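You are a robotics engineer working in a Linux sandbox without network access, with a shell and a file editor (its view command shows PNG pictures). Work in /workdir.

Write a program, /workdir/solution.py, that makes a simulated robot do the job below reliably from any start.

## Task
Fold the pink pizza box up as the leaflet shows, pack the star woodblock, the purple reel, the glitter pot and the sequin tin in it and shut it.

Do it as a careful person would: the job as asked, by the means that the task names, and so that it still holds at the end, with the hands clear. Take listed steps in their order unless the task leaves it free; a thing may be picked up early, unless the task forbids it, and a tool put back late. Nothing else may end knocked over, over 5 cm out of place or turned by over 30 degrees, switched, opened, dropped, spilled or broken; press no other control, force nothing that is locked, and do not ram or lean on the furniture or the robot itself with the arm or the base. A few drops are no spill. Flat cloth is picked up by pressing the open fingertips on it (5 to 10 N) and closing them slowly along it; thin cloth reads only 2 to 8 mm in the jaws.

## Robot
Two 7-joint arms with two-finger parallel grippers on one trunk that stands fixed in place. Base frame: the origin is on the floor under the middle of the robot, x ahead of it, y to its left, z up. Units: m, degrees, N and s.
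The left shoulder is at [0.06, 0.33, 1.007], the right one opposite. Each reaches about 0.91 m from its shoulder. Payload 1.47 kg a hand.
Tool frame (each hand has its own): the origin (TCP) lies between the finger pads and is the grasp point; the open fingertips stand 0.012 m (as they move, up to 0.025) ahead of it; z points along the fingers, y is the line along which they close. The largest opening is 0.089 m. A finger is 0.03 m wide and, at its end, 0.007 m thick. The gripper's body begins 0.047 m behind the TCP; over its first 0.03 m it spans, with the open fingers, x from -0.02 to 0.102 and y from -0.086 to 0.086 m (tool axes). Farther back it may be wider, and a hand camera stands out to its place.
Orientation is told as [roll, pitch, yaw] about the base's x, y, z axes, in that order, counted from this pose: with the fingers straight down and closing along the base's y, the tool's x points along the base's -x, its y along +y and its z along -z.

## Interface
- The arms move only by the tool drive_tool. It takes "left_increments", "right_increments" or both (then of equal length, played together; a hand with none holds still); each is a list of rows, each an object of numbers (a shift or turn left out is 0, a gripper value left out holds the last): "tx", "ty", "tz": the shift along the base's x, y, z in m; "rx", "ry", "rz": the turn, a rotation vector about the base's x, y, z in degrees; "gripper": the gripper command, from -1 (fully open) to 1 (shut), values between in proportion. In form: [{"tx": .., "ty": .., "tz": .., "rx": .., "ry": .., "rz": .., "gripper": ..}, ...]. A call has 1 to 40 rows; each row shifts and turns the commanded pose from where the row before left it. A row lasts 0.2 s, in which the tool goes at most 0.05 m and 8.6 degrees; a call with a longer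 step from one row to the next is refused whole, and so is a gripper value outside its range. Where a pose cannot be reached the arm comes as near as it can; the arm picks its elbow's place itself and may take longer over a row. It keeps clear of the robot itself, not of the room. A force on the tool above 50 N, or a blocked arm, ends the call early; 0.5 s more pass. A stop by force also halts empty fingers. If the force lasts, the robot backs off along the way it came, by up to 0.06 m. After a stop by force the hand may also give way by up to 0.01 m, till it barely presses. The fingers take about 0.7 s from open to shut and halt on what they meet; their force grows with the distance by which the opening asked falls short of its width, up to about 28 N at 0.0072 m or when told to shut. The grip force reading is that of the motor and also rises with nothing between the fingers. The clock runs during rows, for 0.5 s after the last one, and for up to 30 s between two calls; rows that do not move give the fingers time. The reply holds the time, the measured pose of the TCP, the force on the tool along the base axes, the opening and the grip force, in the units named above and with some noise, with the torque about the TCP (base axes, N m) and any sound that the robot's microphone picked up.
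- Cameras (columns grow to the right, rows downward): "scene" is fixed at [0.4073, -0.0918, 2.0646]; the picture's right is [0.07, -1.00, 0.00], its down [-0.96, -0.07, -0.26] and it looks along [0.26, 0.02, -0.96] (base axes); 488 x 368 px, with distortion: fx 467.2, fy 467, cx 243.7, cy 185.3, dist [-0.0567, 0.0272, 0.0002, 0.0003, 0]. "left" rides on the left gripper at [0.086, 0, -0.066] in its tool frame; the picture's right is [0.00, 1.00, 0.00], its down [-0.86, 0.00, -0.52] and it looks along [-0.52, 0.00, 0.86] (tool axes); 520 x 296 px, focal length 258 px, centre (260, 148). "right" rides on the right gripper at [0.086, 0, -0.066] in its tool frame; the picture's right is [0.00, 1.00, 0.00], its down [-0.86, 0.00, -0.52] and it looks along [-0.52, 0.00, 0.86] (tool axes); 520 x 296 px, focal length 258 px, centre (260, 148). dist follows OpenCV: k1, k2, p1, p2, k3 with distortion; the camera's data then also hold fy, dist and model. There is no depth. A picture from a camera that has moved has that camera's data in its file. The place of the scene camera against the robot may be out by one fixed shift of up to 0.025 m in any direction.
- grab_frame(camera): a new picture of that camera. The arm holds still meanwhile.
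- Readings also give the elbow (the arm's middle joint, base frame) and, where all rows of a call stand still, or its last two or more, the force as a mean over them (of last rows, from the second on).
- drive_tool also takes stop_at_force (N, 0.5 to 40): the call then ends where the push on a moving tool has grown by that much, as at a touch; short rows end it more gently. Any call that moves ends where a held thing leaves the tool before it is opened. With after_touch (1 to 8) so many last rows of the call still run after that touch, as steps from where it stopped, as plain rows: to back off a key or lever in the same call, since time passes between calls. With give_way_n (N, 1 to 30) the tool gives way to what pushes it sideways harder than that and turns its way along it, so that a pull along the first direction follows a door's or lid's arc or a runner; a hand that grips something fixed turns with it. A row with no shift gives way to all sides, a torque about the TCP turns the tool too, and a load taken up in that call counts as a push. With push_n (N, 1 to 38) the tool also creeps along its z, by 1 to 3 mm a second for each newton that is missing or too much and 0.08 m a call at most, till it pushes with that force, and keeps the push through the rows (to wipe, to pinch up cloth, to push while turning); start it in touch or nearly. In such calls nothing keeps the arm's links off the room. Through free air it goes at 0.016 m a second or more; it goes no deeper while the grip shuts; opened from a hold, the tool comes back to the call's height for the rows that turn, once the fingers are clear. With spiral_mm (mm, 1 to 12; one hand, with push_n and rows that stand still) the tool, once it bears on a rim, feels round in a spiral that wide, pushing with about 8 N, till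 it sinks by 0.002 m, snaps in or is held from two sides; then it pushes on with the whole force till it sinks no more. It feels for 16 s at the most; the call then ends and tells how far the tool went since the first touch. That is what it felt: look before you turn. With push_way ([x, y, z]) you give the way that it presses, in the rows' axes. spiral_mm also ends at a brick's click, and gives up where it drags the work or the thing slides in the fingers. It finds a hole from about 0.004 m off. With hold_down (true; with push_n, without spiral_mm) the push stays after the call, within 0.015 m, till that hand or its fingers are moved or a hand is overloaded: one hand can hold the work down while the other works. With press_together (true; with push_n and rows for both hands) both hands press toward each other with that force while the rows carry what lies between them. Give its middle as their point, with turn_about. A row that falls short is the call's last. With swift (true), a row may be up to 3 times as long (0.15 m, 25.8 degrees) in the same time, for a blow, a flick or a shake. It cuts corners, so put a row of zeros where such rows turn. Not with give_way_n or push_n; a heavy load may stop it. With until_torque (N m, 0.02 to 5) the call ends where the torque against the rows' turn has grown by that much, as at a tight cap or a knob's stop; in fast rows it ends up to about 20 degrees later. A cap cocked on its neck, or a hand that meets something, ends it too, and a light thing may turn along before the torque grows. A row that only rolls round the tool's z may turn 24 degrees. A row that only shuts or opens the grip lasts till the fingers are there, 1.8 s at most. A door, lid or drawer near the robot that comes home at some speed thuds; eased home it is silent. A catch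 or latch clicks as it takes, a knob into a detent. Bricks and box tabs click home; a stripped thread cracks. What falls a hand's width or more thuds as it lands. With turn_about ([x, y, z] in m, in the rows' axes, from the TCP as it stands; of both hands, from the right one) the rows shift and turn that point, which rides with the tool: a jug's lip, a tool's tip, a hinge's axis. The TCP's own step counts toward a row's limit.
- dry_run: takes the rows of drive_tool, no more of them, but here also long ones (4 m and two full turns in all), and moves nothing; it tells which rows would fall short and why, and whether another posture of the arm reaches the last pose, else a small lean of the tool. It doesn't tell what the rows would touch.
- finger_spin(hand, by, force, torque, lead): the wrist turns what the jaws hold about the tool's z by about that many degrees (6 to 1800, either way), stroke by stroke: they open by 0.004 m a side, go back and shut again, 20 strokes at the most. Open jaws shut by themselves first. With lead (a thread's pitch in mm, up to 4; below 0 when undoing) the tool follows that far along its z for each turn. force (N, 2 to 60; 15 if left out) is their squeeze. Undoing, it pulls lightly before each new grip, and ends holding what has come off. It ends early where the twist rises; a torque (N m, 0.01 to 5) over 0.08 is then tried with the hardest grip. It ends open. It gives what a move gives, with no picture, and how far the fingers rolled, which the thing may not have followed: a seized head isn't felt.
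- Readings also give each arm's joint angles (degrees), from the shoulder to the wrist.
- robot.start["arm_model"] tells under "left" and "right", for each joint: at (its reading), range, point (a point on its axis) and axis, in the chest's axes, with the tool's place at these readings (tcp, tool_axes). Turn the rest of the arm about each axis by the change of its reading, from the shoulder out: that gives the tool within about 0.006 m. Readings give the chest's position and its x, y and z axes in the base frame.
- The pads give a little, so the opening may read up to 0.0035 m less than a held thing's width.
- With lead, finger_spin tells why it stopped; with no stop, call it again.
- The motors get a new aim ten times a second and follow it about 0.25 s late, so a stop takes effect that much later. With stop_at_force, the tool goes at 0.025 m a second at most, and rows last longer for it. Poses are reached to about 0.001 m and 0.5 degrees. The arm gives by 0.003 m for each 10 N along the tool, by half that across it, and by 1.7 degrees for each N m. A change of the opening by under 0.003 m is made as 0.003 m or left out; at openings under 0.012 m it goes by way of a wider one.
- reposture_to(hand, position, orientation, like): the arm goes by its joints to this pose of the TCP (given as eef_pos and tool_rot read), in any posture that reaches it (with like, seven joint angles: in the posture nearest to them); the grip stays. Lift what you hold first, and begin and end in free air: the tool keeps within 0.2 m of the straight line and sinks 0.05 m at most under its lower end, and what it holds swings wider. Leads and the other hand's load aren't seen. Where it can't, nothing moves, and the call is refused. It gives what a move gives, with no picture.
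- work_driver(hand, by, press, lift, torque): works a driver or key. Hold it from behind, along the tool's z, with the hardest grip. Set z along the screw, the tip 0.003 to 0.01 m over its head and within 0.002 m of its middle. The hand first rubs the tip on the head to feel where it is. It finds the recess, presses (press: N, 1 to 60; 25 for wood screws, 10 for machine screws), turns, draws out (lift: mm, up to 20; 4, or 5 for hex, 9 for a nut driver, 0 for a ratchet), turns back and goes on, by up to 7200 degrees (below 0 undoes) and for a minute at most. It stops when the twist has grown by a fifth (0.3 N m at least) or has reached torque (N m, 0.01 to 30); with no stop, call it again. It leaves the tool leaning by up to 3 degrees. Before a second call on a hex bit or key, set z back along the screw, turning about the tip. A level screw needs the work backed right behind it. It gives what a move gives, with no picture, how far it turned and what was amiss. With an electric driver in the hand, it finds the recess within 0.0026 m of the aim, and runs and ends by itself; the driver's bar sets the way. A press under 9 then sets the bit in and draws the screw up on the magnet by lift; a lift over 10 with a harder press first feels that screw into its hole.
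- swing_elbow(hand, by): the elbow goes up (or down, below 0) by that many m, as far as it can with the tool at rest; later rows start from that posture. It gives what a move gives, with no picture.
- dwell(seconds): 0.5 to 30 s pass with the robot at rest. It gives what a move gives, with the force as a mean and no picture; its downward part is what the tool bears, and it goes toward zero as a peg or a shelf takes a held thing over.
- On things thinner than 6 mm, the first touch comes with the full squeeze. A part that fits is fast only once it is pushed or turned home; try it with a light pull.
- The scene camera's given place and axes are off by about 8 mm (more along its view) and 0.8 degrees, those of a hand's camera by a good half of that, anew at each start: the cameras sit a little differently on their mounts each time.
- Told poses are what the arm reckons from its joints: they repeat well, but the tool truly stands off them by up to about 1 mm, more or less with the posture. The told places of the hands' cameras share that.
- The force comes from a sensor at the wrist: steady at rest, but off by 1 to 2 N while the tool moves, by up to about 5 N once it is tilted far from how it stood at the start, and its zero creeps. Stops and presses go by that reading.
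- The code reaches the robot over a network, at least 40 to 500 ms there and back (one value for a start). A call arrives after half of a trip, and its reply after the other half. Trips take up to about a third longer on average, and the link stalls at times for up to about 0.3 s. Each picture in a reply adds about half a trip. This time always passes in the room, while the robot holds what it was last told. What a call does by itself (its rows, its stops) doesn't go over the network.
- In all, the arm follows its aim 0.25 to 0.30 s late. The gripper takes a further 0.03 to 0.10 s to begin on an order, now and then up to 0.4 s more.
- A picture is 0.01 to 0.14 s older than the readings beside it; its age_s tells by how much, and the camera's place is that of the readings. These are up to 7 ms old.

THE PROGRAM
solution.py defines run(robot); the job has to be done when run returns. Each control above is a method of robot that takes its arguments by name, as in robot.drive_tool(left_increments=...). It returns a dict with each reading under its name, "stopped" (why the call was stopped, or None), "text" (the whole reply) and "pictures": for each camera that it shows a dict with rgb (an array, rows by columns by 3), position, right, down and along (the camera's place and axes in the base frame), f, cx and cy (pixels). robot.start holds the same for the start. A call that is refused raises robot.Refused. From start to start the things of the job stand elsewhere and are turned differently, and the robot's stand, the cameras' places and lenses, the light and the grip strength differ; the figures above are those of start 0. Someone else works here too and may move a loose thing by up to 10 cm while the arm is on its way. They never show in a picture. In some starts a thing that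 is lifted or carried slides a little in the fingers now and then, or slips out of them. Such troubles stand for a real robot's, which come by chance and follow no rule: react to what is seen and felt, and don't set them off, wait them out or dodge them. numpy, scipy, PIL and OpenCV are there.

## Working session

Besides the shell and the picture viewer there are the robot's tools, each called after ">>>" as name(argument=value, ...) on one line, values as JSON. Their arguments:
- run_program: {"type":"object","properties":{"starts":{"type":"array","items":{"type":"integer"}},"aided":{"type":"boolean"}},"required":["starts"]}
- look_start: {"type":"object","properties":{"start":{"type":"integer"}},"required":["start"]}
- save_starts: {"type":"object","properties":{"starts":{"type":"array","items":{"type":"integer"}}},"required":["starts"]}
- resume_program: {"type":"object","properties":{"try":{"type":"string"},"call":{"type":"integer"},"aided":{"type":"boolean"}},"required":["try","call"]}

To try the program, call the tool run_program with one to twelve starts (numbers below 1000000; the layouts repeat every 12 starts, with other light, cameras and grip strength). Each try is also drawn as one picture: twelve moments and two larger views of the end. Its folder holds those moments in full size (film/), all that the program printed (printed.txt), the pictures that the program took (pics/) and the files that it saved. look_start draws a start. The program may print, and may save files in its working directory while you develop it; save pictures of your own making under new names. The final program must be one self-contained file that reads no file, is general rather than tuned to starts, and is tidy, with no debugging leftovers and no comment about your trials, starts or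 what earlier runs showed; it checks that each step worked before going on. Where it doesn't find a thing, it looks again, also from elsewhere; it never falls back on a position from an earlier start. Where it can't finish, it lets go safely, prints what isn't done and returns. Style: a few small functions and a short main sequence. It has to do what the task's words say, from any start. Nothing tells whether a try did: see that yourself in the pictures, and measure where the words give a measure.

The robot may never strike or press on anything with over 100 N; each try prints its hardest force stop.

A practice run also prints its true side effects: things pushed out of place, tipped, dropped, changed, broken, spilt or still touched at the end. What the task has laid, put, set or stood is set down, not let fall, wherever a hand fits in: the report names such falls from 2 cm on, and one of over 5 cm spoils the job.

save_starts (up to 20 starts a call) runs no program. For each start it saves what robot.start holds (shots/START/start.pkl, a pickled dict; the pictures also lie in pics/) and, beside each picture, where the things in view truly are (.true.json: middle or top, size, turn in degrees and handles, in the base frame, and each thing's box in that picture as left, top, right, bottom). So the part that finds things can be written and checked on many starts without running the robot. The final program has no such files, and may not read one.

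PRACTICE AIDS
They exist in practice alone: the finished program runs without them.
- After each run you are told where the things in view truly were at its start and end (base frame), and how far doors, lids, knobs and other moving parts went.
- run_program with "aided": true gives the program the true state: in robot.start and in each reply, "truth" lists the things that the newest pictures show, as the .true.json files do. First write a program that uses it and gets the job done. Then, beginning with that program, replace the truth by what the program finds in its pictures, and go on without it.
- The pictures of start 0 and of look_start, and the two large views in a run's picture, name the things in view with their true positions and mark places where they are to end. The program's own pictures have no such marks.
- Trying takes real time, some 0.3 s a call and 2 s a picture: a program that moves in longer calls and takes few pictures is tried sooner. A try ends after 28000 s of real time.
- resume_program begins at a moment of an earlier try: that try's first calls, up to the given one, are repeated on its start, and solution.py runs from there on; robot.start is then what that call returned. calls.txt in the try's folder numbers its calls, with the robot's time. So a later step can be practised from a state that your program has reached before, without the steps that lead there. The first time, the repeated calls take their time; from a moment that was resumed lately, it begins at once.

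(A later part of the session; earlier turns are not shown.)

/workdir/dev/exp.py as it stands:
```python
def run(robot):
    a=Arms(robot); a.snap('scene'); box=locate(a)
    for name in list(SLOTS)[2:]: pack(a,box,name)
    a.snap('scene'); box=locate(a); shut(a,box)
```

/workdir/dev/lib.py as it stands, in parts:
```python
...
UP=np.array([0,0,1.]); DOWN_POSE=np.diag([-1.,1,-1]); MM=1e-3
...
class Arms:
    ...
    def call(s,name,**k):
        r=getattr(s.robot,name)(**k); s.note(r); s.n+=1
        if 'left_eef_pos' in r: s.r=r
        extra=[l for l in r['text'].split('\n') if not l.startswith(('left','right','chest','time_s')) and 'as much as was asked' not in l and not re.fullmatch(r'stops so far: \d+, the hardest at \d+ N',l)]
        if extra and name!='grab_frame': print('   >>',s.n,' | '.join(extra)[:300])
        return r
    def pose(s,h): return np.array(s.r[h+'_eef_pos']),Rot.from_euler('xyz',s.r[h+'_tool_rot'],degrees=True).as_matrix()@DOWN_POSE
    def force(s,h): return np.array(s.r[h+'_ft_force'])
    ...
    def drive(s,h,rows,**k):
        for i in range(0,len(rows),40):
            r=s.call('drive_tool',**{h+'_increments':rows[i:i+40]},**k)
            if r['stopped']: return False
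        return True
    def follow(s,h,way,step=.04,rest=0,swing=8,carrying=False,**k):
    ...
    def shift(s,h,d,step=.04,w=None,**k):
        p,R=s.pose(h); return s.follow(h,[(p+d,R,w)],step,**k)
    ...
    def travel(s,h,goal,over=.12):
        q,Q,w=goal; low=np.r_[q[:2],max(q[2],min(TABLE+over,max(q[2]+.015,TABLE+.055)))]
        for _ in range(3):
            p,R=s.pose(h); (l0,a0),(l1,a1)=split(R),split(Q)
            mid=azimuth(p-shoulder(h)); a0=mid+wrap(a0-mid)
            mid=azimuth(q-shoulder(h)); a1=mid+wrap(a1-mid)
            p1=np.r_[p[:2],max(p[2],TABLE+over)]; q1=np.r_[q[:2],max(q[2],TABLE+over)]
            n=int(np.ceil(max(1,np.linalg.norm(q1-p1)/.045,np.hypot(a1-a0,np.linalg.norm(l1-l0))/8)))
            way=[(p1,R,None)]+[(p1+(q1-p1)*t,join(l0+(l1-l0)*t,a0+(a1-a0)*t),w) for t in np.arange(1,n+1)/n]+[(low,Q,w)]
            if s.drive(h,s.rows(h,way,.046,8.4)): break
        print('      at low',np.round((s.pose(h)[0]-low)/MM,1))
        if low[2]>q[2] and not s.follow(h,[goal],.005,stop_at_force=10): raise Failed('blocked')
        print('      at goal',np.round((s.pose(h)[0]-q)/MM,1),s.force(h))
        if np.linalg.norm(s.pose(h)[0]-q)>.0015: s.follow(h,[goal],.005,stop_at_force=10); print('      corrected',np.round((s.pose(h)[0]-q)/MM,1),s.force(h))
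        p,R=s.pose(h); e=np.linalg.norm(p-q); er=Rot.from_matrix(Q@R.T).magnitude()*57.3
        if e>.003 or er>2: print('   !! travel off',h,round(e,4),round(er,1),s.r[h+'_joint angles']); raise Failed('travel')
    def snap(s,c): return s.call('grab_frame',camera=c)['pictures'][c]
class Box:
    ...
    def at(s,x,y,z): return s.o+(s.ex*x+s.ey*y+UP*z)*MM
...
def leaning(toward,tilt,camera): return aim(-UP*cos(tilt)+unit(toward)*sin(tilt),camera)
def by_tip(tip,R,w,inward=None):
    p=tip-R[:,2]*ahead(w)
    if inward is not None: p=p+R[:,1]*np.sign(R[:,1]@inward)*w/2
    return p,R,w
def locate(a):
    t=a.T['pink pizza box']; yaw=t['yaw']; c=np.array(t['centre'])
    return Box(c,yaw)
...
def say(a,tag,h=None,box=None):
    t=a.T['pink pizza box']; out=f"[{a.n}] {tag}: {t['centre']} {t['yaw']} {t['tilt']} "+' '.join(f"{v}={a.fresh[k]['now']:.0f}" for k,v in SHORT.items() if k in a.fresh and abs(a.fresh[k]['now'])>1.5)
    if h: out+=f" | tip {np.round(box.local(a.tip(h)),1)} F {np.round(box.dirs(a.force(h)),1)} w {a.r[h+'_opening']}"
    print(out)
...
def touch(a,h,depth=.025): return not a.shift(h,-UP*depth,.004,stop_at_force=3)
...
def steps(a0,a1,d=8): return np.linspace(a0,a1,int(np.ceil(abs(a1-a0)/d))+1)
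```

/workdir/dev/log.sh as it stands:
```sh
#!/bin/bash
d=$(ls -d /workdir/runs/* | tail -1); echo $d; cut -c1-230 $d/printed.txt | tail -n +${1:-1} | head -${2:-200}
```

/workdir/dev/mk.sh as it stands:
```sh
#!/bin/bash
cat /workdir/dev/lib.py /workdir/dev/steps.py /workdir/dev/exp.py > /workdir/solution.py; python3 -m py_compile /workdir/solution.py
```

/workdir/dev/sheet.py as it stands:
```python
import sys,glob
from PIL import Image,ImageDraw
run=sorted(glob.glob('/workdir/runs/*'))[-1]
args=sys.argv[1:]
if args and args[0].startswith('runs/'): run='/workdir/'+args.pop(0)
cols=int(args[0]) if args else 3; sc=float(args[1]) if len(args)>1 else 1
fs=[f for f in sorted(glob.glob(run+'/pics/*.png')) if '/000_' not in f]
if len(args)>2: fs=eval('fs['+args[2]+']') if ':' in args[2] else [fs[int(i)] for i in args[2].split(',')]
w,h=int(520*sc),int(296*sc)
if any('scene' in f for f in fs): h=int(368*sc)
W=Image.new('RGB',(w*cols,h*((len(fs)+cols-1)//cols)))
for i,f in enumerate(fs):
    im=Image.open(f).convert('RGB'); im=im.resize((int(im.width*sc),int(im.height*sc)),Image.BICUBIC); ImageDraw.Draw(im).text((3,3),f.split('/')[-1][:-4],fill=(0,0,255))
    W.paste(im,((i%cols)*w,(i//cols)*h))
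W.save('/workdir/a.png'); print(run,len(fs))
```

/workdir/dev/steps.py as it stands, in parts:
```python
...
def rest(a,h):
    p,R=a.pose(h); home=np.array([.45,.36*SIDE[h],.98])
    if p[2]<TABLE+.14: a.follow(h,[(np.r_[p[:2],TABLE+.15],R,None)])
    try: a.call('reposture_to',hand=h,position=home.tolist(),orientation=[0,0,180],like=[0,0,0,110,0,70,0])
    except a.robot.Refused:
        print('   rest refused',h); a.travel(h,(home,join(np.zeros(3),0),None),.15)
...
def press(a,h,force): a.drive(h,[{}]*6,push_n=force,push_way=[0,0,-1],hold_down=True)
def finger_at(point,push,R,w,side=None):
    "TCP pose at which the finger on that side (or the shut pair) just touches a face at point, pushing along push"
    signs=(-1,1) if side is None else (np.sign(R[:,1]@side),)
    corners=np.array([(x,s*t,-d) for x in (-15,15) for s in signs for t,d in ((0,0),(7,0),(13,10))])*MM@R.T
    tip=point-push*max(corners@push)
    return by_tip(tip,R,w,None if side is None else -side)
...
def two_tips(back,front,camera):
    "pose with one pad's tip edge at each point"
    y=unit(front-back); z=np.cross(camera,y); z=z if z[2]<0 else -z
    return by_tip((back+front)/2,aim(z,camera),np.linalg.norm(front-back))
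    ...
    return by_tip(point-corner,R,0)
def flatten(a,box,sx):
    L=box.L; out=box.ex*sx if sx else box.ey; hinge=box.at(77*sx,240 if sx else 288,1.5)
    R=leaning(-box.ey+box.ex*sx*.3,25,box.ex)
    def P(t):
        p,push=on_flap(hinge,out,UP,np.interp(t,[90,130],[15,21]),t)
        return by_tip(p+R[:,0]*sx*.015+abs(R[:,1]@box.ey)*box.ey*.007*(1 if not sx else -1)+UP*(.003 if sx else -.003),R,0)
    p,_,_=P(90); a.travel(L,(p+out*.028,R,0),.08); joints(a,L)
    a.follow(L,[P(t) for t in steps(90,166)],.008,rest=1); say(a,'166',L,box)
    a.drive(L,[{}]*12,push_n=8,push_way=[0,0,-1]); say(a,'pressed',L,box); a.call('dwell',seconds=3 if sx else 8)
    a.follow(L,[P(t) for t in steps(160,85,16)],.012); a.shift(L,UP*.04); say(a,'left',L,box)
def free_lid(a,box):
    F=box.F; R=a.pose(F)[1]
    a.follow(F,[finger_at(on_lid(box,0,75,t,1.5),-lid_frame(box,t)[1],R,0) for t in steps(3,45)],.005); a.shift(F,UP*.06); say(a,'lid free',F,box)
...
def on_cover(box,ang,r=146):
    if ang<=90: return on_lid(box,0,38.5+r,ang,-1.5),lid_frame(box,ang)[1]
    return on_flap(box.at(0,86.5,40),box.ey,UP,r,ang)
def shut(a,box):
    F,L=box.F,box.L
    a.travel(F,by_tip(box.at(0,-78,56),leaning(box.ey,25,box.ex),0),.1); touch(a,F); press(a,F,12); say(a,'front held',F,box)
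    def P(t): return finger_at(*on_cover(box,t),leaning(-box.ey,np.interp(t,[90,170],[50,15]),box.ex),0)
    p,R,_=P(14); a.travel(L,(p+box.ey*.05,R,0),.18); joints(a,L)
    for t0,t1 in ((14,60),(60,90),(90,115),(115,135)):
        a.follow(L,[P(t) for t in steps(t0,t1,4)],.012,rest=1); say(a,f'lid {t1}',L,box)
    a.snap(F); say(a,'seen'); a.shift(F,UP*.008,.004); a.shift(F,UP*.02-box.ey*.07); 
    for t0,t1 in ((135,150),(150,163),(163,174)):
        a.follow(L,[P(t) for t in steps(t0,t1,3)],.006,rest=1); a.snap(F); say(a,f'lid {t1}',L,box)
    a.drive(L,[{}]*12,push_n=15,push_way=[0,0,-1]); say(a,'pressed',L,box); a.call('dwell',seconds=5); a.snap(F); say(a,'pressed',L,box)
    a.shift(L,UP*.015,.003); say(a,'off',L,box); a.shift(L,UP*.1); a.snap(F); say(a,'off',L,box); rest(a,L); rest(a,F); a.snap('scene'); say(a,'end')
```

>>> resume_program(try="030_start1", call=245, aided=true)

```text
start 1: the program ran to its end; ended at 696 s after 56 calls; force stops 0; side effects: none; picture: runs/031_start1/film.png
truly, at the start (base frame, m): pink pizza box middle [0.639, 0.068, 0.741], turned -179.0 degrees; star woodblock middle [0.714, 0.363, 0.752], turned -156.0 degrees; pink pizza box inside top [0.639, 0.066, 0.743], turned -179.0 degrees; purple reel middle [0.757, 0.292, 0.75], turned -75.0 degrees; glitter pot middle [0.816, 0.082, 0.752], turned -32.0 degrees; sequin tin middle [0.772, -0.332, 0.75], turned -131.0 degrees; pink pizza box inner wall middle [0.636, 0.218, 0.741], turned to 0.0 degrees (shut 90.0, open 0.0); pink pizza box wall top middle [0.636, 0.196, 0.741], turned to 0.0 degrees (shut 90.0, open 0.0); pink pizza box front wall middle [0.637, 0.174, 0.741], turned to -0.0 degrees (shut 90.0, open 0.0); pink pizza box right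 front ear middle [0.536, 0.173, 0.741], turned to 0.0 degrees (shut 90.0, open 0.0); pink pizza box right back ear middle [0.541, -0.039, 0.741], turned to 0.0 degrees (shut 90.0, open 0.0); pink pizza box left front ear middle [0.737, 0.177, 0.741], turned to 0.0 degrees (shut 90.0, open 0.0); pink pizza box right lid wing middle [0.552, -0.143, 0.741], turned to 0.0 degrees (shut 90.0, open 0.0); pink pizza box right side middle [0.538, 0.066, 0.741], turned to 0.0 degrees (shut 90.0, open 0.0); pink pizza box lid middle [0.643, -0.138, 0.741], turned to 0.0 degrees (shut 90.0, open 0.0); pink pizza box back wall middle [0.641, -0.038, 0.741], turned to -0.0 degrees (shut 90.0, open 0.0)
truly, at the end (base frame, m): pink pizza box middle [0.561, -0.077, 0.741], turned -1.0 degrees; star woodblock middle [0.531, -0.109, 0.755], turned 179.0 degrees; pink pizza box inside top [0.561, -0.075, 0.743], turned -1.0 degrees; purple reel middle [0.596, -0.104, 0.753], turned -73.0 degrees; glitter pot middle [0.595, -0.038, 0.755], turned -15.0 degrees; sequin tin middle [0.531, -0.044, 0.753], turned -91.0 degrees; pink pizza box wall top middle [0.56, -0.161, 0.78], turned to 81.5 degrees (shut 90.0, open 0.0); pink pizza box front wall middle [0.56, -0.164, 0.761], turned to 89.3 degrees (shut 90.0, open 0.0); pink pizza box inner wall middle [0.56, -0.157, 0.762], turned to 97.3 degrees (shut 90.0, open 0.0); pink pizza box lid flap middle [0.562, 0.052, 0.925], turned to 103.3 degrees (shut 90.0, open 0.0); pink pizza box left lid wing middle [0.488, 0.041, 0.851], turned to 100.0 degrees (shut 90.0, open 0.0); pink pizza box lid middle [0.562, 0.053, 0.846], turned to 41.6 degrees (shut 90.0, open 0.0); pink pizza box left side middle [0.479, -0.076, 0.761], turned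 to 89.2 degrees (shut 90.0, open 0.0); pink pizza box right lid wing middle [0.637, 0.039, 0.851], turned to 100.6 degrees (shut 90.0, open 0.0); pink pizza box right side middle [0.642, -0.078, 0.761], turned to 89.3 degrees (shut 90.0, open 0.0); pink pizza box left back ear middle [0.502, 0.007, 0.761], turned to 88.5 degrees (shut 90.0, open 0.0)
truly, parts that move: pink pizza box inner wall turns from 90 (shut) to 0 (open) degrees: 0 at the start, 0 to 97.5 on the way, 97.3 at the end; pink pizza box wall top turns from 90 (shut) to 0 (open) degrees: 0 at the start, 0 to 81.5 on the way, 81.5 at the end; pink pizza box front wall turns from 90 (shut) to 0 (open) degrees: -0 at the start, -0 to 89.4 on the way, 89.3 at the end; pink pizza box right front ear turns from 90 (shut) to 0 (open) degrees: 0 at the start, 0 to 89.8 on the way, 89.5 at the end; pink pizza box right back ear turns from 90 (shut) to 0 (open) degrees: 0 at the start, 0 to 91.1 on the way, 88.6 at the end; pink pizza box left front ear turns from 90 (shut) to 0 (open) degrees: 0 at the start, 0 to 0 on the way, 0 at the end; pink pizza box right lid wing turns from 90 (shut) to 0 (open) degrees: 0 at the start, 0 to 172 on the way, 100.6 at the end; pink pizza box right side turns from 90 (shut) to 0 (open) degrees: 0 at the start, 0 to 89.3 on the way, 89.3 at the end
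1  0.   2.7]
   placed [-29.5715  32.4889  13.    ] 0
[24] packed: [0.559, -0.071, 0.741] -1.0 0 Ls=88 Rs=88 Lbe=90 Rbe=91 fw=89 top=81 in=98 bw=28 Lw=100
      at low [0.2 0.1 0.6]
      at goal [ 0.5  0.3 -0.5] [-0.8 -0.1  1.1]
[31] front held: [0.56, -0.071, 0.741] 0.0 0 Ls=88 Rs=88 Lbe=90 Rbe=91 fw=89 top=81 in=97 bw=28 flap=103 | tip [  0.7 -77.6  43.2] F [-4.  -0.8 11.8] w 0.0
      at low [-0.5  0.6  0. ]
      at goal [ 0.1 -0.   0.2] [-0.6  1.6 -2.1]
      joints left [-7.7, 33.8, -3.7, 110.5, 57.6, 66.0, -51.7]
[34] lid 60: [0.56, -0.071, 0.741] 0.0 0 Ls=88 Rs=88 Lbe=90 fw=89 top=81 in=97 lid=4 flap=103 Lw=100 Rw=101 | tip [ -0.4 187.4 156.7] F [-0.4  1.9 -1.9] w 0.0
[35] lid 90: [0.56, -0.071, 0.741] 0.0 0 Ls=88 Rs=88 fw=89 top=81 in=97 bw=83 lid=8 flap=103 Lw=100 Rw=101 | tip [  0.7  92.5 185.3] F [-0.3  2.2 -2.1] w 0.0
[36] lid 115: [0.56, -0.071, 0.742] 0.0 0 Ls=88 Rs=88 fw=89 top=81 in=97 bw=91 lid=24 flap=103 Lw=100 Rw=101 | tip [ -0.6  29.3 174.6] F [ 0.2  2.4 -1.8] w 0.0
[37] lid 135: [0.56, -0.071, 0.741] 0.0 0 Ls=88 Rs=88 fw=89 top=81 in=97 bw=91 lid=44 flap=103 Lw=100 Rw=101 | tip [  0.  -14.7 145.9] F [-0.5  2.1 -1. ] w 0.0
[38] seen: [0.56, -0.071, 0.741] 0.0 0 Ls=88 Rs=88 Rfe=90 fw=89 top=81 in=97 lid=44 flap=103 Lw=100 Rw=101
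[42] lid 150: [0.56, -0.076, 0.741] -1.0 0 Ls=88 Rs=88 fw=89 top=82 in=97 bw=91 lid=58 flap=103 Lw=100 Rw=101 | tip [  0.3 -39.  114.6] F [ 0.4  1.1 -0.2] w 0.0
[44] lid 163: [0.56, -0.077, 0.741] -1.0 0 Ls=88 Rs=88 fw=89 top=82 in=97 bw=91 lid=72 flap=103 Lw=100 Rw=101 | tip [  0.1 -52.6  84. ] F [-0.2  1.  -0.3] w 0.0
[46] lid 174: [0.56, -0.077, 0.741] -1.0 0 Ls=88 Rs=88 fw=89 top=82 in=97 bw=91 lid=83 flap=103 Lw=100 Rw=101 | tip [  0.3 -58.3  58.2] F [0.2 0.3 0.2] w 0.0
[47] pressed: [0.562, -0.078, 0.741] -1.0 0 Ls=89 Rs=89 fw=89 top=82 in=97 bw=91 lid=92 flap=104 Lw=100 Rw=101 | tip [  2.  -60.1  35.2] F [-3.9  3.8 14.5] w 0.0
[49] pressed: [0.562, -0.078, 0.741] -1.0 0 Ls=89 Rs=89 fw=89 top=82 in=97 bw=91 lid=92 flap=106 Lw=100 Rw=101 | tip [  2.1 -60.1  35. ] F [-3.4  3.3 14. ] w 0.0
[50] off: [0.561, -0.077, 0.741] -1.0 0 Ls=89 Rs=89 fw=89 top=82 in=97 bw=90 lid=92 flap=103 Lw=100 Rw=101 | tip [  0.1 -58.4  38.1] F [-0.   0.7 -0.4] w 0.0
[52] off: [0.561, -0.077, 0.741] -1.0 0 Ls=89 Rs=89 Lbe=88 fw=89 top=82 in=97 lid=55 flap=103 Lw=100 Rw=101 | tip [ -0.2 -59.  138.2] F [ 0.2  0.7 -0.8] w 0.0
[56] end: [0.561, -0.077, 0.741] -1.0 0 Ls=89 Rs=89 Lbe=88 fw=89 top=82 in=97 lid=42 flap=103 Lw=100 Rw=101
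```

```bash
cd /workdir; dev/log.sh 1 20 | sed 's/Ls=88 Rs=88//; s/fw=89 top=81 in=98//; s/Lfe=90//; s/Rfe=90//'; python3 dev/sheet.py 3 1; tail -16 runs/031_start1/calls.txt
```

```text
/workdir/runs/031_start1
      at low [ 0.4 -0.5  1.5]
      at goal [ 0.   0.6 -0.5] [-0.2  0.1 -0.2]
      joints left [-1.1, 46.4, -1.7, 84.5, -0.6, 44.4, 22.2]
   grip star woodblock 5.0 0.0344 26.6
   F [ 0.   0.3 -0.3] 0.0344
   down [-26.9454 -33.0044   5.1038] [-0.4  0.6  0.8]
   placed [-28.4371 -32.5012  15.    ] 0
[11] packed: [0.559, -0.071, 0.741] -1.0 0  Lbe=90 Rbe=91  bw=28 Lw=100
      at low [ 0.5 -0.5  0.8]
      at goal [-0.8  1.4  0. ] [-0.2  0.   0.2]
      corrected [-0.2 -0.8 -0.2] [-0.3  0.2  0.2]
      joints right [4.7, 55.5, -4.0, 70.1, -8.1, 45.4, 48.9]
   grip sequin tin 13.000702245805755 0.0448 26.1
   F [-0.1  0.2  0.1] 0.0448
   down [-26.0168  32.2185   7.3556] [-1.1  0.   2.7]
   placed [-29.5715  32.4889  13.    ] 0
[24] packed: [0.559, -0.071, 0.741] -1.0 0  Lbe=90 Rbe=91  bw=28 Lw=100
      at low [0.2 0.1 0.6]
      at goal [ 0.5  0.3 -0.5] [-0.8 -0.1  1.1]
[31] front held: [0.56, -0.071, 0.741] 0.0 0  Lbe=90 Rbe=91 fw=89 top=81 in=97 bw=28 flap=103 | tip [  0.7 -77.6  43.2] F [-4.  -0.8 11.8] w 0.0
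/workdir/runs/031_start1 11
286 667.9 s drive_tool
287 668.2 s grab_frame
288 671.5 s drive_tool
289 671.8 s grab_frame
290 674.8 s drive_tool
291 675.0 s grab_frame
292 678.3 s drive_tool
293 684.1 s dwell
294 684.4 s grab_frame
295 686.6 s drive_tool
296 688.8 s drive_tool
297 689.1 s grab_frame
298 692.0 s reposture_to
299 694.1 s drive_tool
300 695.9 s reposture_to
301 696.2 s grab_frame
```

View /workdir/a.png

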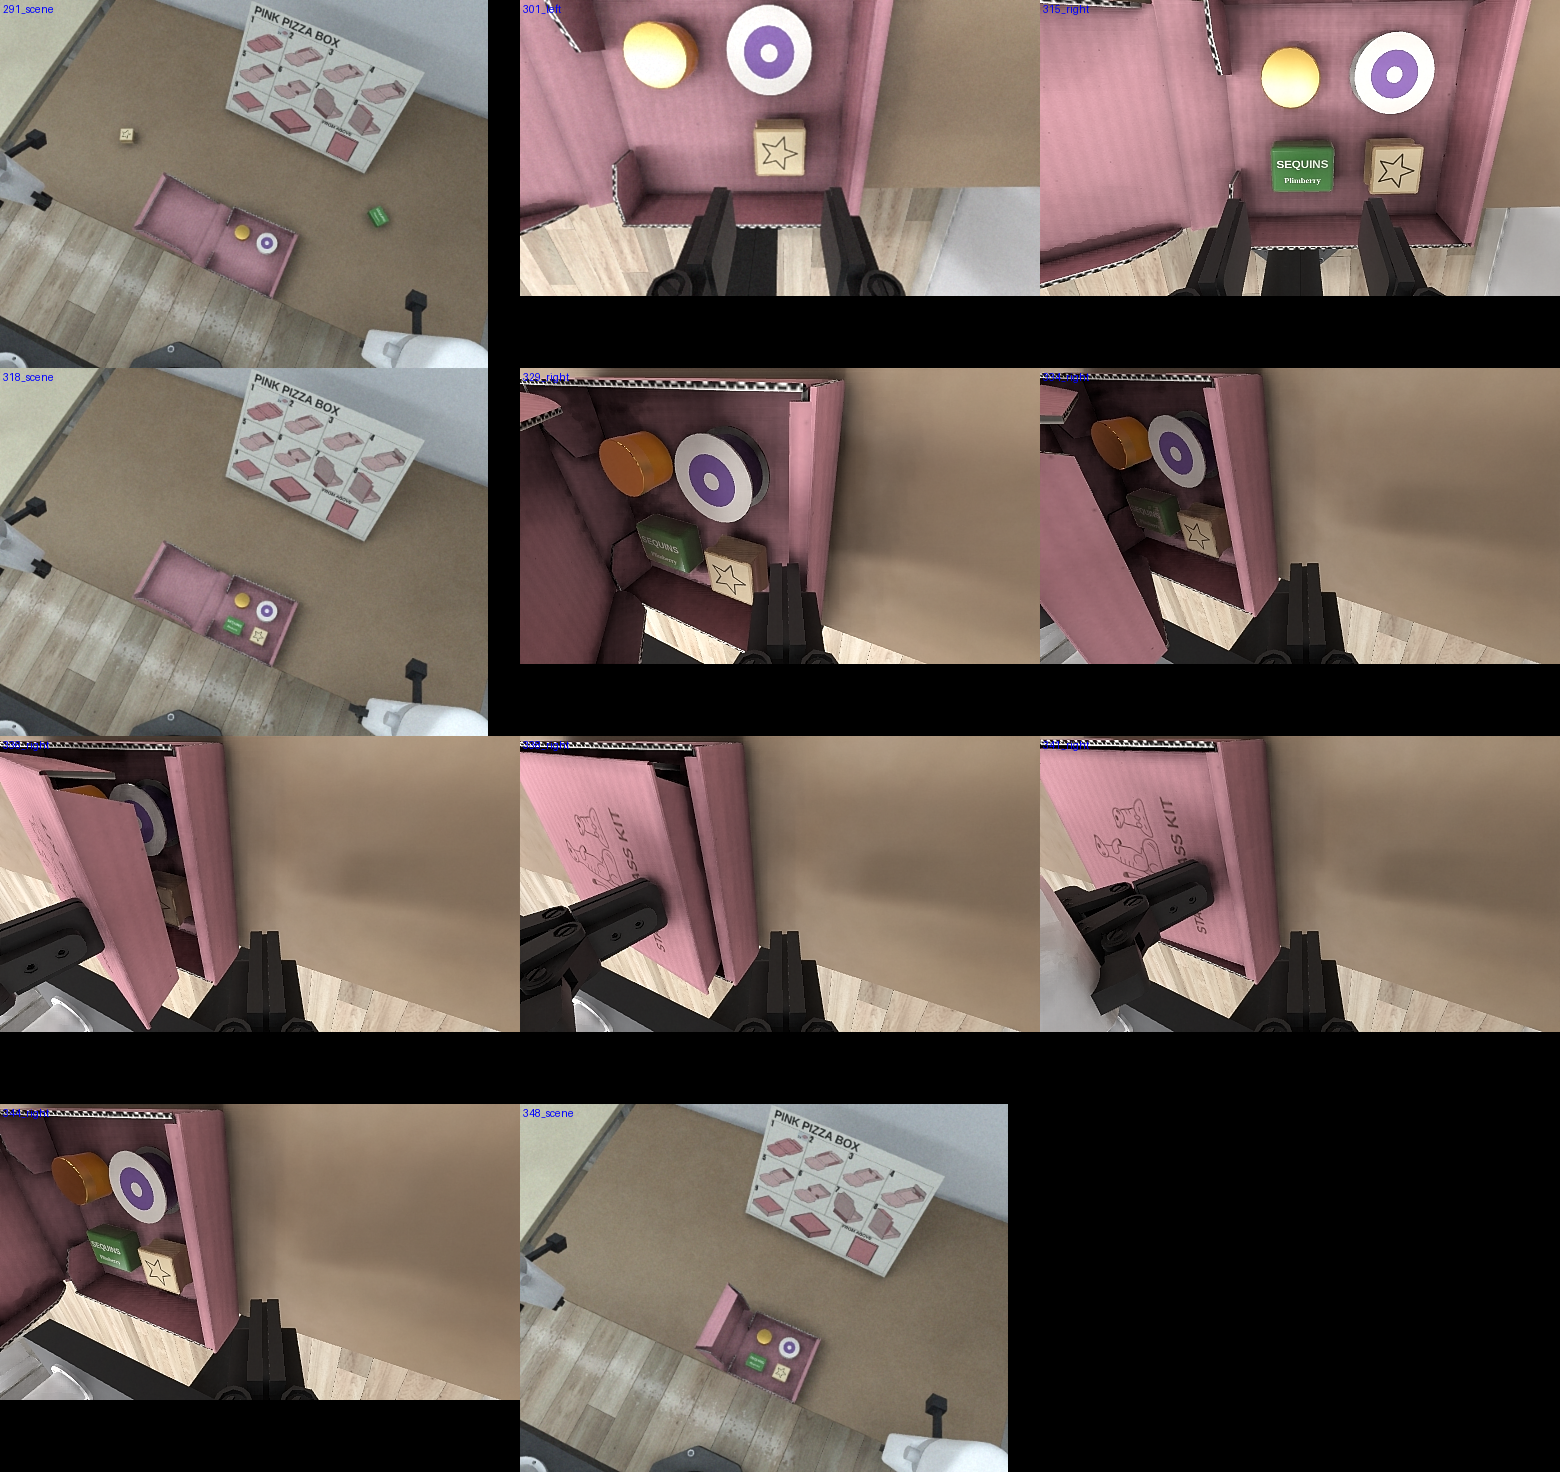

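```bash
cd /workdir; python3 - <<'E'
s=open('dev/lib.py').read()
s=s.replace("        print('      at low',np.round((s.pose(h)[0]-low)/MM,1))\n","").replace("        print('      at goal',np.round((s.pose(h)[0]-q)/MM,1),s.force(h))\n","")
open('dev/lib.py','w').write(s)
s=open('dev/steps.py').read()
s=s.replace("def flatten(a,box,sx):","def flatten(a,box,sx,top=166):")
s=s.replace("""    a.follow(L,[P(t) for t in steps(90,166)],.008,rest=1); say(a,'166',L,box)
    a.drive(L,[{}]*12,push_n=8,push_way=[0,0,-1]); say(a,'pressed',L,box); a.call('dwell',seconds=3 if sx else 8)
    a.follow(L,[P(t) for t in steps(160,85,16)],.012)""","""    a.follow(L,[P(t) for t in steps(90,top)],.008,rest=1); say(a,'top',L,box)
    if sx: a.drive(L,[{}]*12,push_n=8,push_way=[0,0,-1]); say(a,'pressed',L,box)
    a.follow(L,[P(t) for t in steps(top,85,16)],.012)""")
i=s.index('def shut(')
s=s[:i]+'''def shut(a,box):
    F,L=box.F,box.L
    a.travel(F,by_tip(box.at(0,-78,56),leaning(box.ey,25,box.ex),0),.1); touch(a,F); press(a,F,12); say(a,'front held',F,box)
    def P(t): return finger_at(*on_cover(box,t),leaning(-box.ey,48,box.ex),0)
    def Q(t,y=88.5): return two_tips(box.at(0,y,33),on_cover(box,t,67)[0],box.ex)
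    p,R,_=P(14); a.travel(L,(p+box.ey*.05,R,0),.18)
    a.follow(L,[P(t) for t in steps(14,135,4)],.012,rest=1); say(a,'lid 135',L,box)
    a.follow(L,[Q(135,94)],.008,rest=1); say(a,'straddled',L,box)
    a.shift(F,UP*.022,.004); a.shift(F,UP*.01-box.ey*.08); say(a,'let go',F,box)
    a.follow(L,[Q(t,y) for t,y in zip(np.linspace(135,163,8),np.linspace(94,88,8))],.006,rest=1); say(a,'lid 163',L,box)
    R=leaning(box.ey,5,-box.ey)
    def G(y,z): return by_tip(box.at(0,y,z)+R[:,0]*.015,R,0)
    a.travel(F,G(-106,54),.1); a.snap(F); say(a,'ready',F,box)
    a.follow(F,[G(-88,46)],.003,rest=1); say(a,'flap pushed',F,box)
    a.follow(F,[G(-77,45)],.003,rest=1); say(a,'flap pushed',F,box); say(a,'  L',L,box)
    for k in range(3): a.shift(L,-UP*.005,.002,rest=1); say(a,'down',L,box); say(a,'  F',F,box)
    a.shift(F,-box.ey*.03,.005); say(a,'F away',F,box)
    a.drive(L,[{}]*12,push_n=10,push_way=[0,0,-1]); say(a,'pressed',L,box)
    a.travel(F,by_tip(box.at(0,-140,90),leaning(box.ey,25,box.ex),0),.1); a.snap(F); say(a,'seen')
    a.shift(L,UP*.03,.003); say(a,'off',L,box); a.shift(L,UP*.1); a.snap(F); say(a,'off',L,box); a.call('dwell',seconds=30); a.snap(F); say(a,'waited'); rest(a,L); rest(a,F); a.snap('scene'); say(a,'end')
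'''
open('dev/steps.py','w').write(s)
open('dev/exp.py','w').write('''def run(robot):
    a=Arms(robot); a.snap('scene'); box=Box((.562,-.069),0); F,L=box.F,box.L; a.w[F]=0
    flatten(a,box,-1); flatten(a,box,1); flatten(a,box,0,122); a.snap(L); say(a,'seen')
    rest(a,L); free_lid(a,box); rest(a,F); a.snap('scene'); say(a,'folded'); box=locate(a)
    shut(a,box)
''')
E
dev/mk.sh
```

```text
(no output)
```

>>> resume_program(try="029_start1", call=188, aided=true)

```text
start 1: the program ran to its end; ended at 607 s after 59 calls; force stops 0; side effects: none; picture: runs/032_start1/film.png
truly, at the start (base frame, m): pink pizza box middle [0.639, 0.068, 0.741], turned -179.0 degrees; star woodblock middle [0.714, 0.363, 0.752], turned -156.0 degrees; pink pizza box inside top [0.639, 0.066, 0.743], turned -179.0 degrees; purple reel middle [0.757, 0.292, 0.75], turned -75.0 degrees; glitter pot middle [0.816, 0.082, 0.752], turned -32.0 degrees; sequin tin middle [0.772, -0.332, 0.75], turned -131.0 degrees; pink pizza box inner wall middle [0.636, 0.218, 0.741], turned to 0.0 degrees (shut 90.0, open 0.0); pink pizza box wall top middle [0.636, 0.196, 0.741], turned to 0.0 degrees (shut 90.0, open 0.0); pink pizza box front wall middle [0.637, 0.174, 0.741], turned to -0.0 degrees (shut 90.0, open 0.0); pink pizza box right front ear middle [0.536, 0.173, 0.741], turned to 0.0 degrees (shut 90.0, open 0.0); pink pizza box right back ear middle [0.541, -0.039, 0.741], turned to 0.0 degrees (shut 90.0, open 0.0); pink pizza box left front ear middle [0.737, 0.177, 0.741], turned to 0.0 degrees (shut 90.0, open 0.0); pink pizza box right lid wing middle [0.552, -0.143, 0.741], turned to 0.0 degrees (shut 90.0, open 0.0); pink pizza box right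 side middle [0.538, 0.066, 0.741], turned to 0.0 degrees (shut 90.0, open 0.0); pink pizza box lid middle [0.643, -0.138, 0.741], turned to 0.0 degrees (shut 90.0, open 0.0); pink pizza box back wall middle [0.641, -0.038, 0.741], turned to -0.0 degrees (shut 90.0, open 0.0)
truly, at the end (base frame, m): pink pizza box middle [0.564, -0.082, 0.741], turned 1.0 degrees; star woodblock middle [0.714, 0.363, 0.752], turned -156.0 degrees; pink pizza box inside top [0.564, -0.08, 0.743], turned 1.0 degrees; purple reel middle [0.757, 0.292, 0.75], turned -75.0 degrees; glitter pot middle [0.816, 0.082, 0.752], turned -32.0 degrees; sequin tin middle [0.772, -0.332, 0.75], turned -131.0 degrees; pink pizza box wall top middle [0.566, -0.166, 0.78], turned to 82.9 degrees (shut 90.0, open 0.0); pink pizza box front wall middle [0.566, -0.169, 0.761], turned to 89.2 degrees (shut 90.0, open 0.0); pink pizza box inner wall middle [0.566, -0.162, 0.762], turned to 95.9 degrees (shut 90.0, open 0.0); pink pizza box lid flap middle [0.565, -0.157, 0.758], turned to 84.0 degrees (shut 90.0, open 0.0); pink pizza box left side middle [0.482, -0.084, 0.761], turned to 89.5 degrees (shut 90.0, open 0.0); pink pizza box left lid wing middle [0.488, -0.079, 0.762], turned to 93.2 degrees (shut 90.0, open 0.0); pink pizza box lid middle [0.564, -0.075, 0.776], turned to 95.4 degrees (shut 90.0, open 0.0); pink pizza box right side middle [0.646, -0.081, 0.761], turned to 89.5 degrees (shut 90.0, open 0.0); pink pizza box right lid wing middle [0.641, -0.076, 0.762], turned to 91.5 degrees (shut 90.0, open 0.0); pink pizza box left back ear middle [0.503, 0.0, 0.761], turned to 89.5 degrees (shut 90.0, open 0.0)
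truly, parts that move: pink pizza box inner wall turns from 90 (shut) to 0 (open) degrees: 0 at the start, 0 to 97.5 on the way, 95.9 at the end; pink pizza box wall top turns from 90 (shut) to 0 (open) degrees: 0 at the start, 0 to 82.9 on the way, 82.9 at the end; pink pizza box front wall turns from 90 (shut) to 0 (open) degrees: -0 at the start, -0 to 89.3 on the way, 89.2 at the end; pink pizza box right front ear turns from 90 (shut) to 0 (open) degrees: 0 at the start, 0 to 89.7 on the way, 89.5 at the end; pink pizza box right back ear turns from 90 (shut) to 0 (open) degrees: 0 at the start, -9.4 to 172 on the way, 89.6 at the end; pink pizza box left front ear turns from 90 (shut) to 0 (open) degrees: 0 at the start, 0 to 0 on the way, 0 at the end; pink pizza box right lid wing turns from 90 (shut) to 0 (open) degrees: 0 at the start, 0 to 172 on the way, 91.5 at the end; pink pizza box right side turns from 90 (shut) to 0 (open) degrees: 0 at the start, 0 to 89.5 on the way, 89.5 at the end
=90 Rbe=91 fw=89 top=83 in=96 bw=91 lid=65 flap=59 Lw=94 Rw=92 | tip [  -1.2 -120.4   52.5] F [-0.4 -0.5  0.9] w 0.0
[42] flap pushed: [0.565, -0.088, 0.741] 1.0 0 Lbe=90 Rbe=91 fw=89 top=83 in=96 bw=89 lid=65 flap=92 Lw=94 Rw=92 | tip [   0.6 -103.3   45.5] F [ 0.1 -2.3  0.6] w 0.0
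[43] flap pushed: [0.564, -0.088, 0.741] 1.0 0 Lbe=90 Rbe=91 fw=89 top=83 in=96 bw=85 lid=69 flap=107 Lw=94 Rw=92 | tip [ -0.3 -92.5  43.2] F [ 0.  -3.2  1.3] w 0.0
[43]   L: [0.564, -0.088, 0.741] 1.0 0 Lbe=90 Rbe=91 fw=89 top=83 in=96 bw=85 lid=69 flap=107 Lw=94 Rw=92 | tip [-0.2 55.4 49.4] F [-0.2  2.5  2.6] w 0.0728
[44] down: [0.564, -0.088, 0.741] 1.0 0 Lbe=89 Rbe=89 fw=89 top=83 in=96 bw=83 lid=72 flap=105 Lw=94 Rw=92 | tip [ 0.1 53.6 48. ] F [-1.9  1.5  7. ] w 0.0715
[44]   F: [0.564, -0.088, 0.741] 1.0 0 Lbe=89 Rbe=89 fw=89 top=83 in=96 bw=83 lid=72 flap=105 Lw=94 Rw=92 | tip [ -0.4 -92.4  43.1] F [ 0.1 -2.8  1.1] w 0.0
[45] down: [0.564, -0.087, 0.741] 1.0 0 Lbe=89 Rbe=89 fw=89 top=83 in=96 bw=84 lid=75 flap=112 Lw=94 Rw=92 | tip [ 0.6 52.8 43.9] F [-2.1  1.1  9.5] w 0.072
[45]   F: [0.564, -0.087, 0.741] 1.0 0 Lbe=89 Rbe=89 fw=89 top=83 in=96 bw=84 lid=75 flap=112 Lw=94 Rw=92 | tip [ -0.4 -92.4  43.1] F [-0.2 -3.   0.9] w 0.0
[46] down: [0.564, -0.087, 0.741] 1.0 0 Lbe=89 Rbe=89 fw=89 top=83 in=96 bw=84 lid=76 flap=112 Lw=93 Rw=92 | tip [ 0.8 51.2 42.7] F [-2.4 -0.1 12.8] w 0.0744
[46]   F: [0.564, -0.087, 0.741] 1.0 0 Lbe=89 Rbe=89 fw=89 top=83 in=96 bw=84 lid=76 flap=112 Lw=93 Rw=92 | tip [ -0.5 -92.8  43. ] F [ 0.  -3.4  0.8] w 0.0
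[47] F away: [0.565, -0.08, 0.741] 1.0 0 Lbe=89 Rbe=89 fw=89 top=83 in=96 bw=86 lid=85 flap=88 Lw=93 Rw=92 | tip [  -0.4 -123.    43.4] F [-0.6 -0.3  0.7] w 0.0
[48] pressed: [0.565, -0.08, 0.741] 1.0 0 Lbe=90 Rbe=90 fw=89 top=83 in=96 bw=87 lid=95 flap=84 Lw=93 Rw=92 | tip [ 0.8 52.1 22.9] F [-1.  -0.2  8.4] w 0.0736
[50] seen: [0.565, -0.08, 0.741] 1.0 0 Ls=90 Lbe=90 Rbe=90 fw=89 top=83 in=96 bw=87 lid=95 Lw=93 Rw=92
[51] off: [0.564, -0.082, 0.741] 1.0 0 Lbe=90 Rbe=90 fw=89 top=83 in=96 bw=87 lid=95 flap=84 Lw=93 Rw=92 | tip [-0.6 54.8 44.7] F [ 0.   0.9 -1.2] w 0.0712
[53] off: [0.564, -0.082, 0.741] 1.0 0 Lbe=90 Rbe=90 fw=89 top=83 in=96 bw=87 lid=95 flap=84 Lw=93 Rw=92 | tip [ -0.9  55.3 144.4] F [ 0.1  0.9 -1.4] w 0.0712
[55] waited: [0.564, -0.082, 0.741] 1.0 0 Lbe=90 Rbe=90 fw=89 top=83 in=96 bw=87 lid=95 flap=84 Lw=93 Rw=92
[59] end: [0.564, -0.082, 0.741] 1.0 0 Ls=90 Rs=90 Lbe=90 fw=89 top=83 in=96 lid=95 flap=84 Lw=93 Rw=92
```

```bash
cd /workdir; dev/log.sh | sed 's/Lfe=90//; s/Rfe=90//'; python3 dev/sheet.py 3 1
```

```text
/workdir/runs/032_start1
      joints left [6.0, 12.2, 6.8, 137.5, 39.4, 39.0, -21.7]
[4] top: [0.565, -0.056, 0.782] 0.0 28 Ls=88 Rs=88 Lbe=90 Rbe=91 in=98 bw=28 flap=50 Lw=153 Rw=50 | tip [-74.  235.7  13.6] F [-4.7  3.3  4.8] w 0.0
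[5] pressed: [0.565, -0.056, 0.782] 0.0 28 Ls=88 Rs=88 Lbe=90 Rbe=91 in=98 bw=28 flap=50 Lw=172 Rw=50 | tip [-71.7 235.7   7.9] F [-3.1  1.8  7.4] w 0.0
[7] left: [0.565, -0.056, 0.782] 0.0 28 Ls=88 Rs=88 Lbe=90 Rbe=91 in=98 bw=28 flap=50 Lw=94 Rw=50 | tip [-95.4 234.   57. ] F [ 0.5  0.9 -0.7] w 0.0
      joints left [5.0, 40.2, 4.5, 95.5, 32.6, 38.3, -14.9]
[10] top: [0.566, -0.056, 0.782] 0.0 28 Ls=88 Rs=88 Lbe=90 Rbe=91 in=98 bw=28 flap=50 Lw=94 Rw=146 | tip [ 75.8 235.1  18. ] F [2.2 2.6 4.4] w 0.0
[11] pressed: [0.566, -0.056, 0.782] 0.0 28 Ls=88 Rs=88 Lbe=90 Rbe=91 in=98 bw=28 flap=50 Lw=94 Rw=172 | tip [ 72.9 234.5   8.3] F [-2.5  2.4  6.6] w 0.0
[13] left: [0.566, -0.056, 0.782] 0.0 28 Ls=88 Rs=88 Lbe=90 Rbe=91 in=98 bw=28 flap=50 Lw=94 Rw=92 | tip [ 93.8 233.6  56.1] F [-0.3  1.  -1.2] w 0.0
      joints left [-4.9, 25.9, 4.6, 118.6, 36.3, 41.8, -29.7]
[16] top: [0.566, -0.056, 0.782] 0.0 28 Ls=88 Rs=88 Lbe=90 Rbe=91 in=98 bw=28 flap=114 Lw=94 Rw=92 | tip [  1.2 287.8  17.7] F [0.5 5.2 1.9] w 0.0
[18] left: [0.566, -0.056, 0.782] 0.0 28 Ls=88 Rs=88 Lbe=90 Rbe=91 in=98 bw=28 flap=59 Lw=94 Rw=92 | tip [ -1.7 294.4  51.5] F [ 0.   1.1 -1. ] w 0.0
[19] seen: [0.566, -0.056, 0.782] 0.0 28 Ls=88 Rs=88 Lbe=90 Rbe=91 in=98 bw=28 flap=59 Lw=94 Rw=92
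[23] lid free: [0.563, -0.07, 0.741] 1.0 0 Ls=88 Rs=88 Lbe=90 Rbe=91 top=81 bw=27 flap=59 Lw=94 Rw=92 | tip [ -3.9 134.6 101.6] F [-0.8 -0.4  0.5] w 0.0
[26] folded: [0.563, -0.07, 0.741] 1.0 0 Ls=88  Lbe=90 fw=89 top=81 in=98 flap=59 Lw=94 Rw=92
[30] front held: [0.564, -0.069, 0.741] 1.0 0 Ls=88 Rs=88  Lbe=90 Rbe=91 fw=89 top=81 in=98 bw=27 flap=59 | tip [  1.3 -78.2  43.2] F [-4.3 -0.8 12. ] w 0.0
[34] lid 135: [0.564, -0.069, 0.742] 1.0 0 Ls=88 Rs=88  fw=89 top=81 in=98 lid=44 flap=59 Lw=94 Rw=92 | tip [  0.2 -15.3 144.2] F [-0.1  2.5 -1.8] w 0.0
[35] straddled: [0.564, -0.069, 0.741] 1.0 0  Lbe=90 Rbe=91 fw=89 top=83 in=96 bw=91 lid=44 flap=59 Lw=94 | tip [ 0.1 68.1 60.6] F [ 0.1  1.9 -1. ] w 0.0776
[37] let go: [0.564, -0.071, 0.741] 0.0 0  Lbe=90 Rbe=91 fw=89 top=83 in=96 bw=91 lid=43 Lw=94 Rw=92 | tip [  -0.7 -157.7   68.3] F [-0.5 -0.2  1.1] w 0.0
[38] lid 163: [0.564, -0.088, 0.741] 1.0 0 Lbe=90 Rbe=91 fw=89 top=83 in=96 bw=91 lid=66 flap=59 Lw=94 Rw=92 | tip [-0.6 54.6 47.6] F [0.1 1.1 0.6] w 0.0723
[41] ready: [0.564, -0.088, 0.741] 1.0 0 Lbe=90 Rbe=91 fw=89 top=83 in=96 bw=91 lid=65 flap=59 Lw=94 Rw=92 | tip [  -1.2 -120.4   52.5] F [-0.4 -0.5  0.9] w 0.0
[42] flap pushed: [0.565, -0.088, 0.741] 1.0 0 Lbe=90 Rbe=91 fw=89 top=83 in=96 bw=89 lid=65 flap=92 Lw=94 Rw=92 | tip [   0.6 -103.3   45.5] F [ 0.1 -2.3  0.6] w 0.0
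[43] flap pushed: [0.564, -0.088, 0.741] 1.0 0 Lbe=90 Rbe=91 fw=89 top=83 in=96 bw=85 lid=69 flap=107 Lw=94 Rw=92 | tip [ -0.3 -92.5  43.2] F [ 0.  -3.2  1.3] w 0.0
[43]   L: [0.564, -0.088, 0.741] 1.0 0 Lbe=90 Rbe=91 fw=89 top=83 in=96 bw=85 lid=69 flap=107 Lw=94 Rw=92 | tip [-0.2 55.4 49.4] F [-0.2  2.5  2.6] w 0.0728
[44] down: [0.564, -0.088, 0.741] 1.0 0 Lbe=89 Rbe=89 fw=89 top=83 in=96 bw=83 lid=72 flap=105 Lw=94 Rw=92 | tip [ 0.1 53.6 48. ] F [-1.9  1.5  7. ] w 0.0715
[44]   F: [0.564, -0.088, 0.741] 1.0 0 Lbe=89 Rbe=89 fw=89 top=83 in=96 bw=83 lid=72 flap=105 Lw=94 Rw=92 | tip [ -0.4 -92.4  43.1] F [ 0.1 -2.8  1.1] w 0.0
[45] down: [0.564, -0.087, 0.741] 1.0 0 Lbe=89 Rbe=89 fw=89 top=83 in=96 bw=84 lid=75 flap=112 Lw=94 Rw=92 | tip [ 0.6 52.8 43.9] F [-2.1  1.1  9.5] w 0.072
[45]   F: [0.564, -0.087, 0.741] 1.0 0 Lbe=89 Rbe=89 fw=89 top=83 in=96 bw=84 lid=75 flap=112 Lw=94 Rw=92 | tip [ -0.4 -92.4  43.1] F [-0.2 -3.   0.9] w 0.0
[46] down: [0.564, -0.087, 0.741] 1.0 0 Lbe=89 Rbe=89 fw=89 top=83 in=96 bw=84 lid=76 flap=112 Lw=93 Rw=92 | tip [ 0.8 51.2 42.7] F [-2.4 -0.1 12.8] w 0.0744
[46]   F: [0.564, -0.087, 0.741] 1.0 0 Lbe=89 Rbe=89 fw=89 top=83 in=96 bw=84 lid=76 flap=112 Lw=93 Rw=92 | tip [ -0.5 -92.8  43. ] F [ 0.  -3.4  0.8] w 0.0
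[47] F away: [0.565, -0.08, 0.741] 1.0 0 Lbe=89 Rbe=89 fw=89 top=83 in=96 bw=86 lid=85 flap=88 Lw=93 Rw=92 | tip [  -0.4 -123.    43.4] F [-0.6 -0.3  0.7] w 0.0
[48] pressed: [0.565, -0.08, 0.741] 1.0 0 Lbe=90 Rbe=90 fw=89 top=83 in=96 bw=87 lid=95 flap=84 Lw=93 Rw=92 | tip [ 0.8 52.1 22.9] F [-1.  -0.2  8.4] w 0.0736
[50] seen: [0.565, -0.08, 0.741] 1.0 0 Ls=90 Lbe=90 Rbe=90 fw=89 top=83 in=96 bw=87 lid=95 Lw=93 Rw=92
[51] off: [0.564, -0.082, 0.741] 1.0 0 Lbe=90 Rbe=90 fw=89 top=83 in=96 bw=87 lid=95 flap=84 Lw=93 Rw=92 | tip [-0.6 54.8 44.7] F [ 0.   0.9 -1.2] w 0.0712
[53] off: [0.564, -0.082, 0.741] 1.0 0 Lbe=90 Rbe=90 fw=89 top=83 in=96 bw=87 lid=95 flap=84 Lw=93 Rw=92 | tip [ -0.9  55.3 144.4] F [ 0.1  0.9 -1.4] w 0.0712
[55] waited: [0.564, -0.082, 0.741] 1.0 0 Lbe=90 Rbe=90 fw=89 top=83 in=96 bw=87 lid=95 flap=84 Lw=93 Rw=92
[59] end: [0.564, -0.082, 0.741] 1.0 0 Ls=90 Rs=90 Lbe=90 fw=89 top=83 in=96 lid=95 flap=84 Lw=93 Rw=92
/workdir/runs/032_start1 9
```

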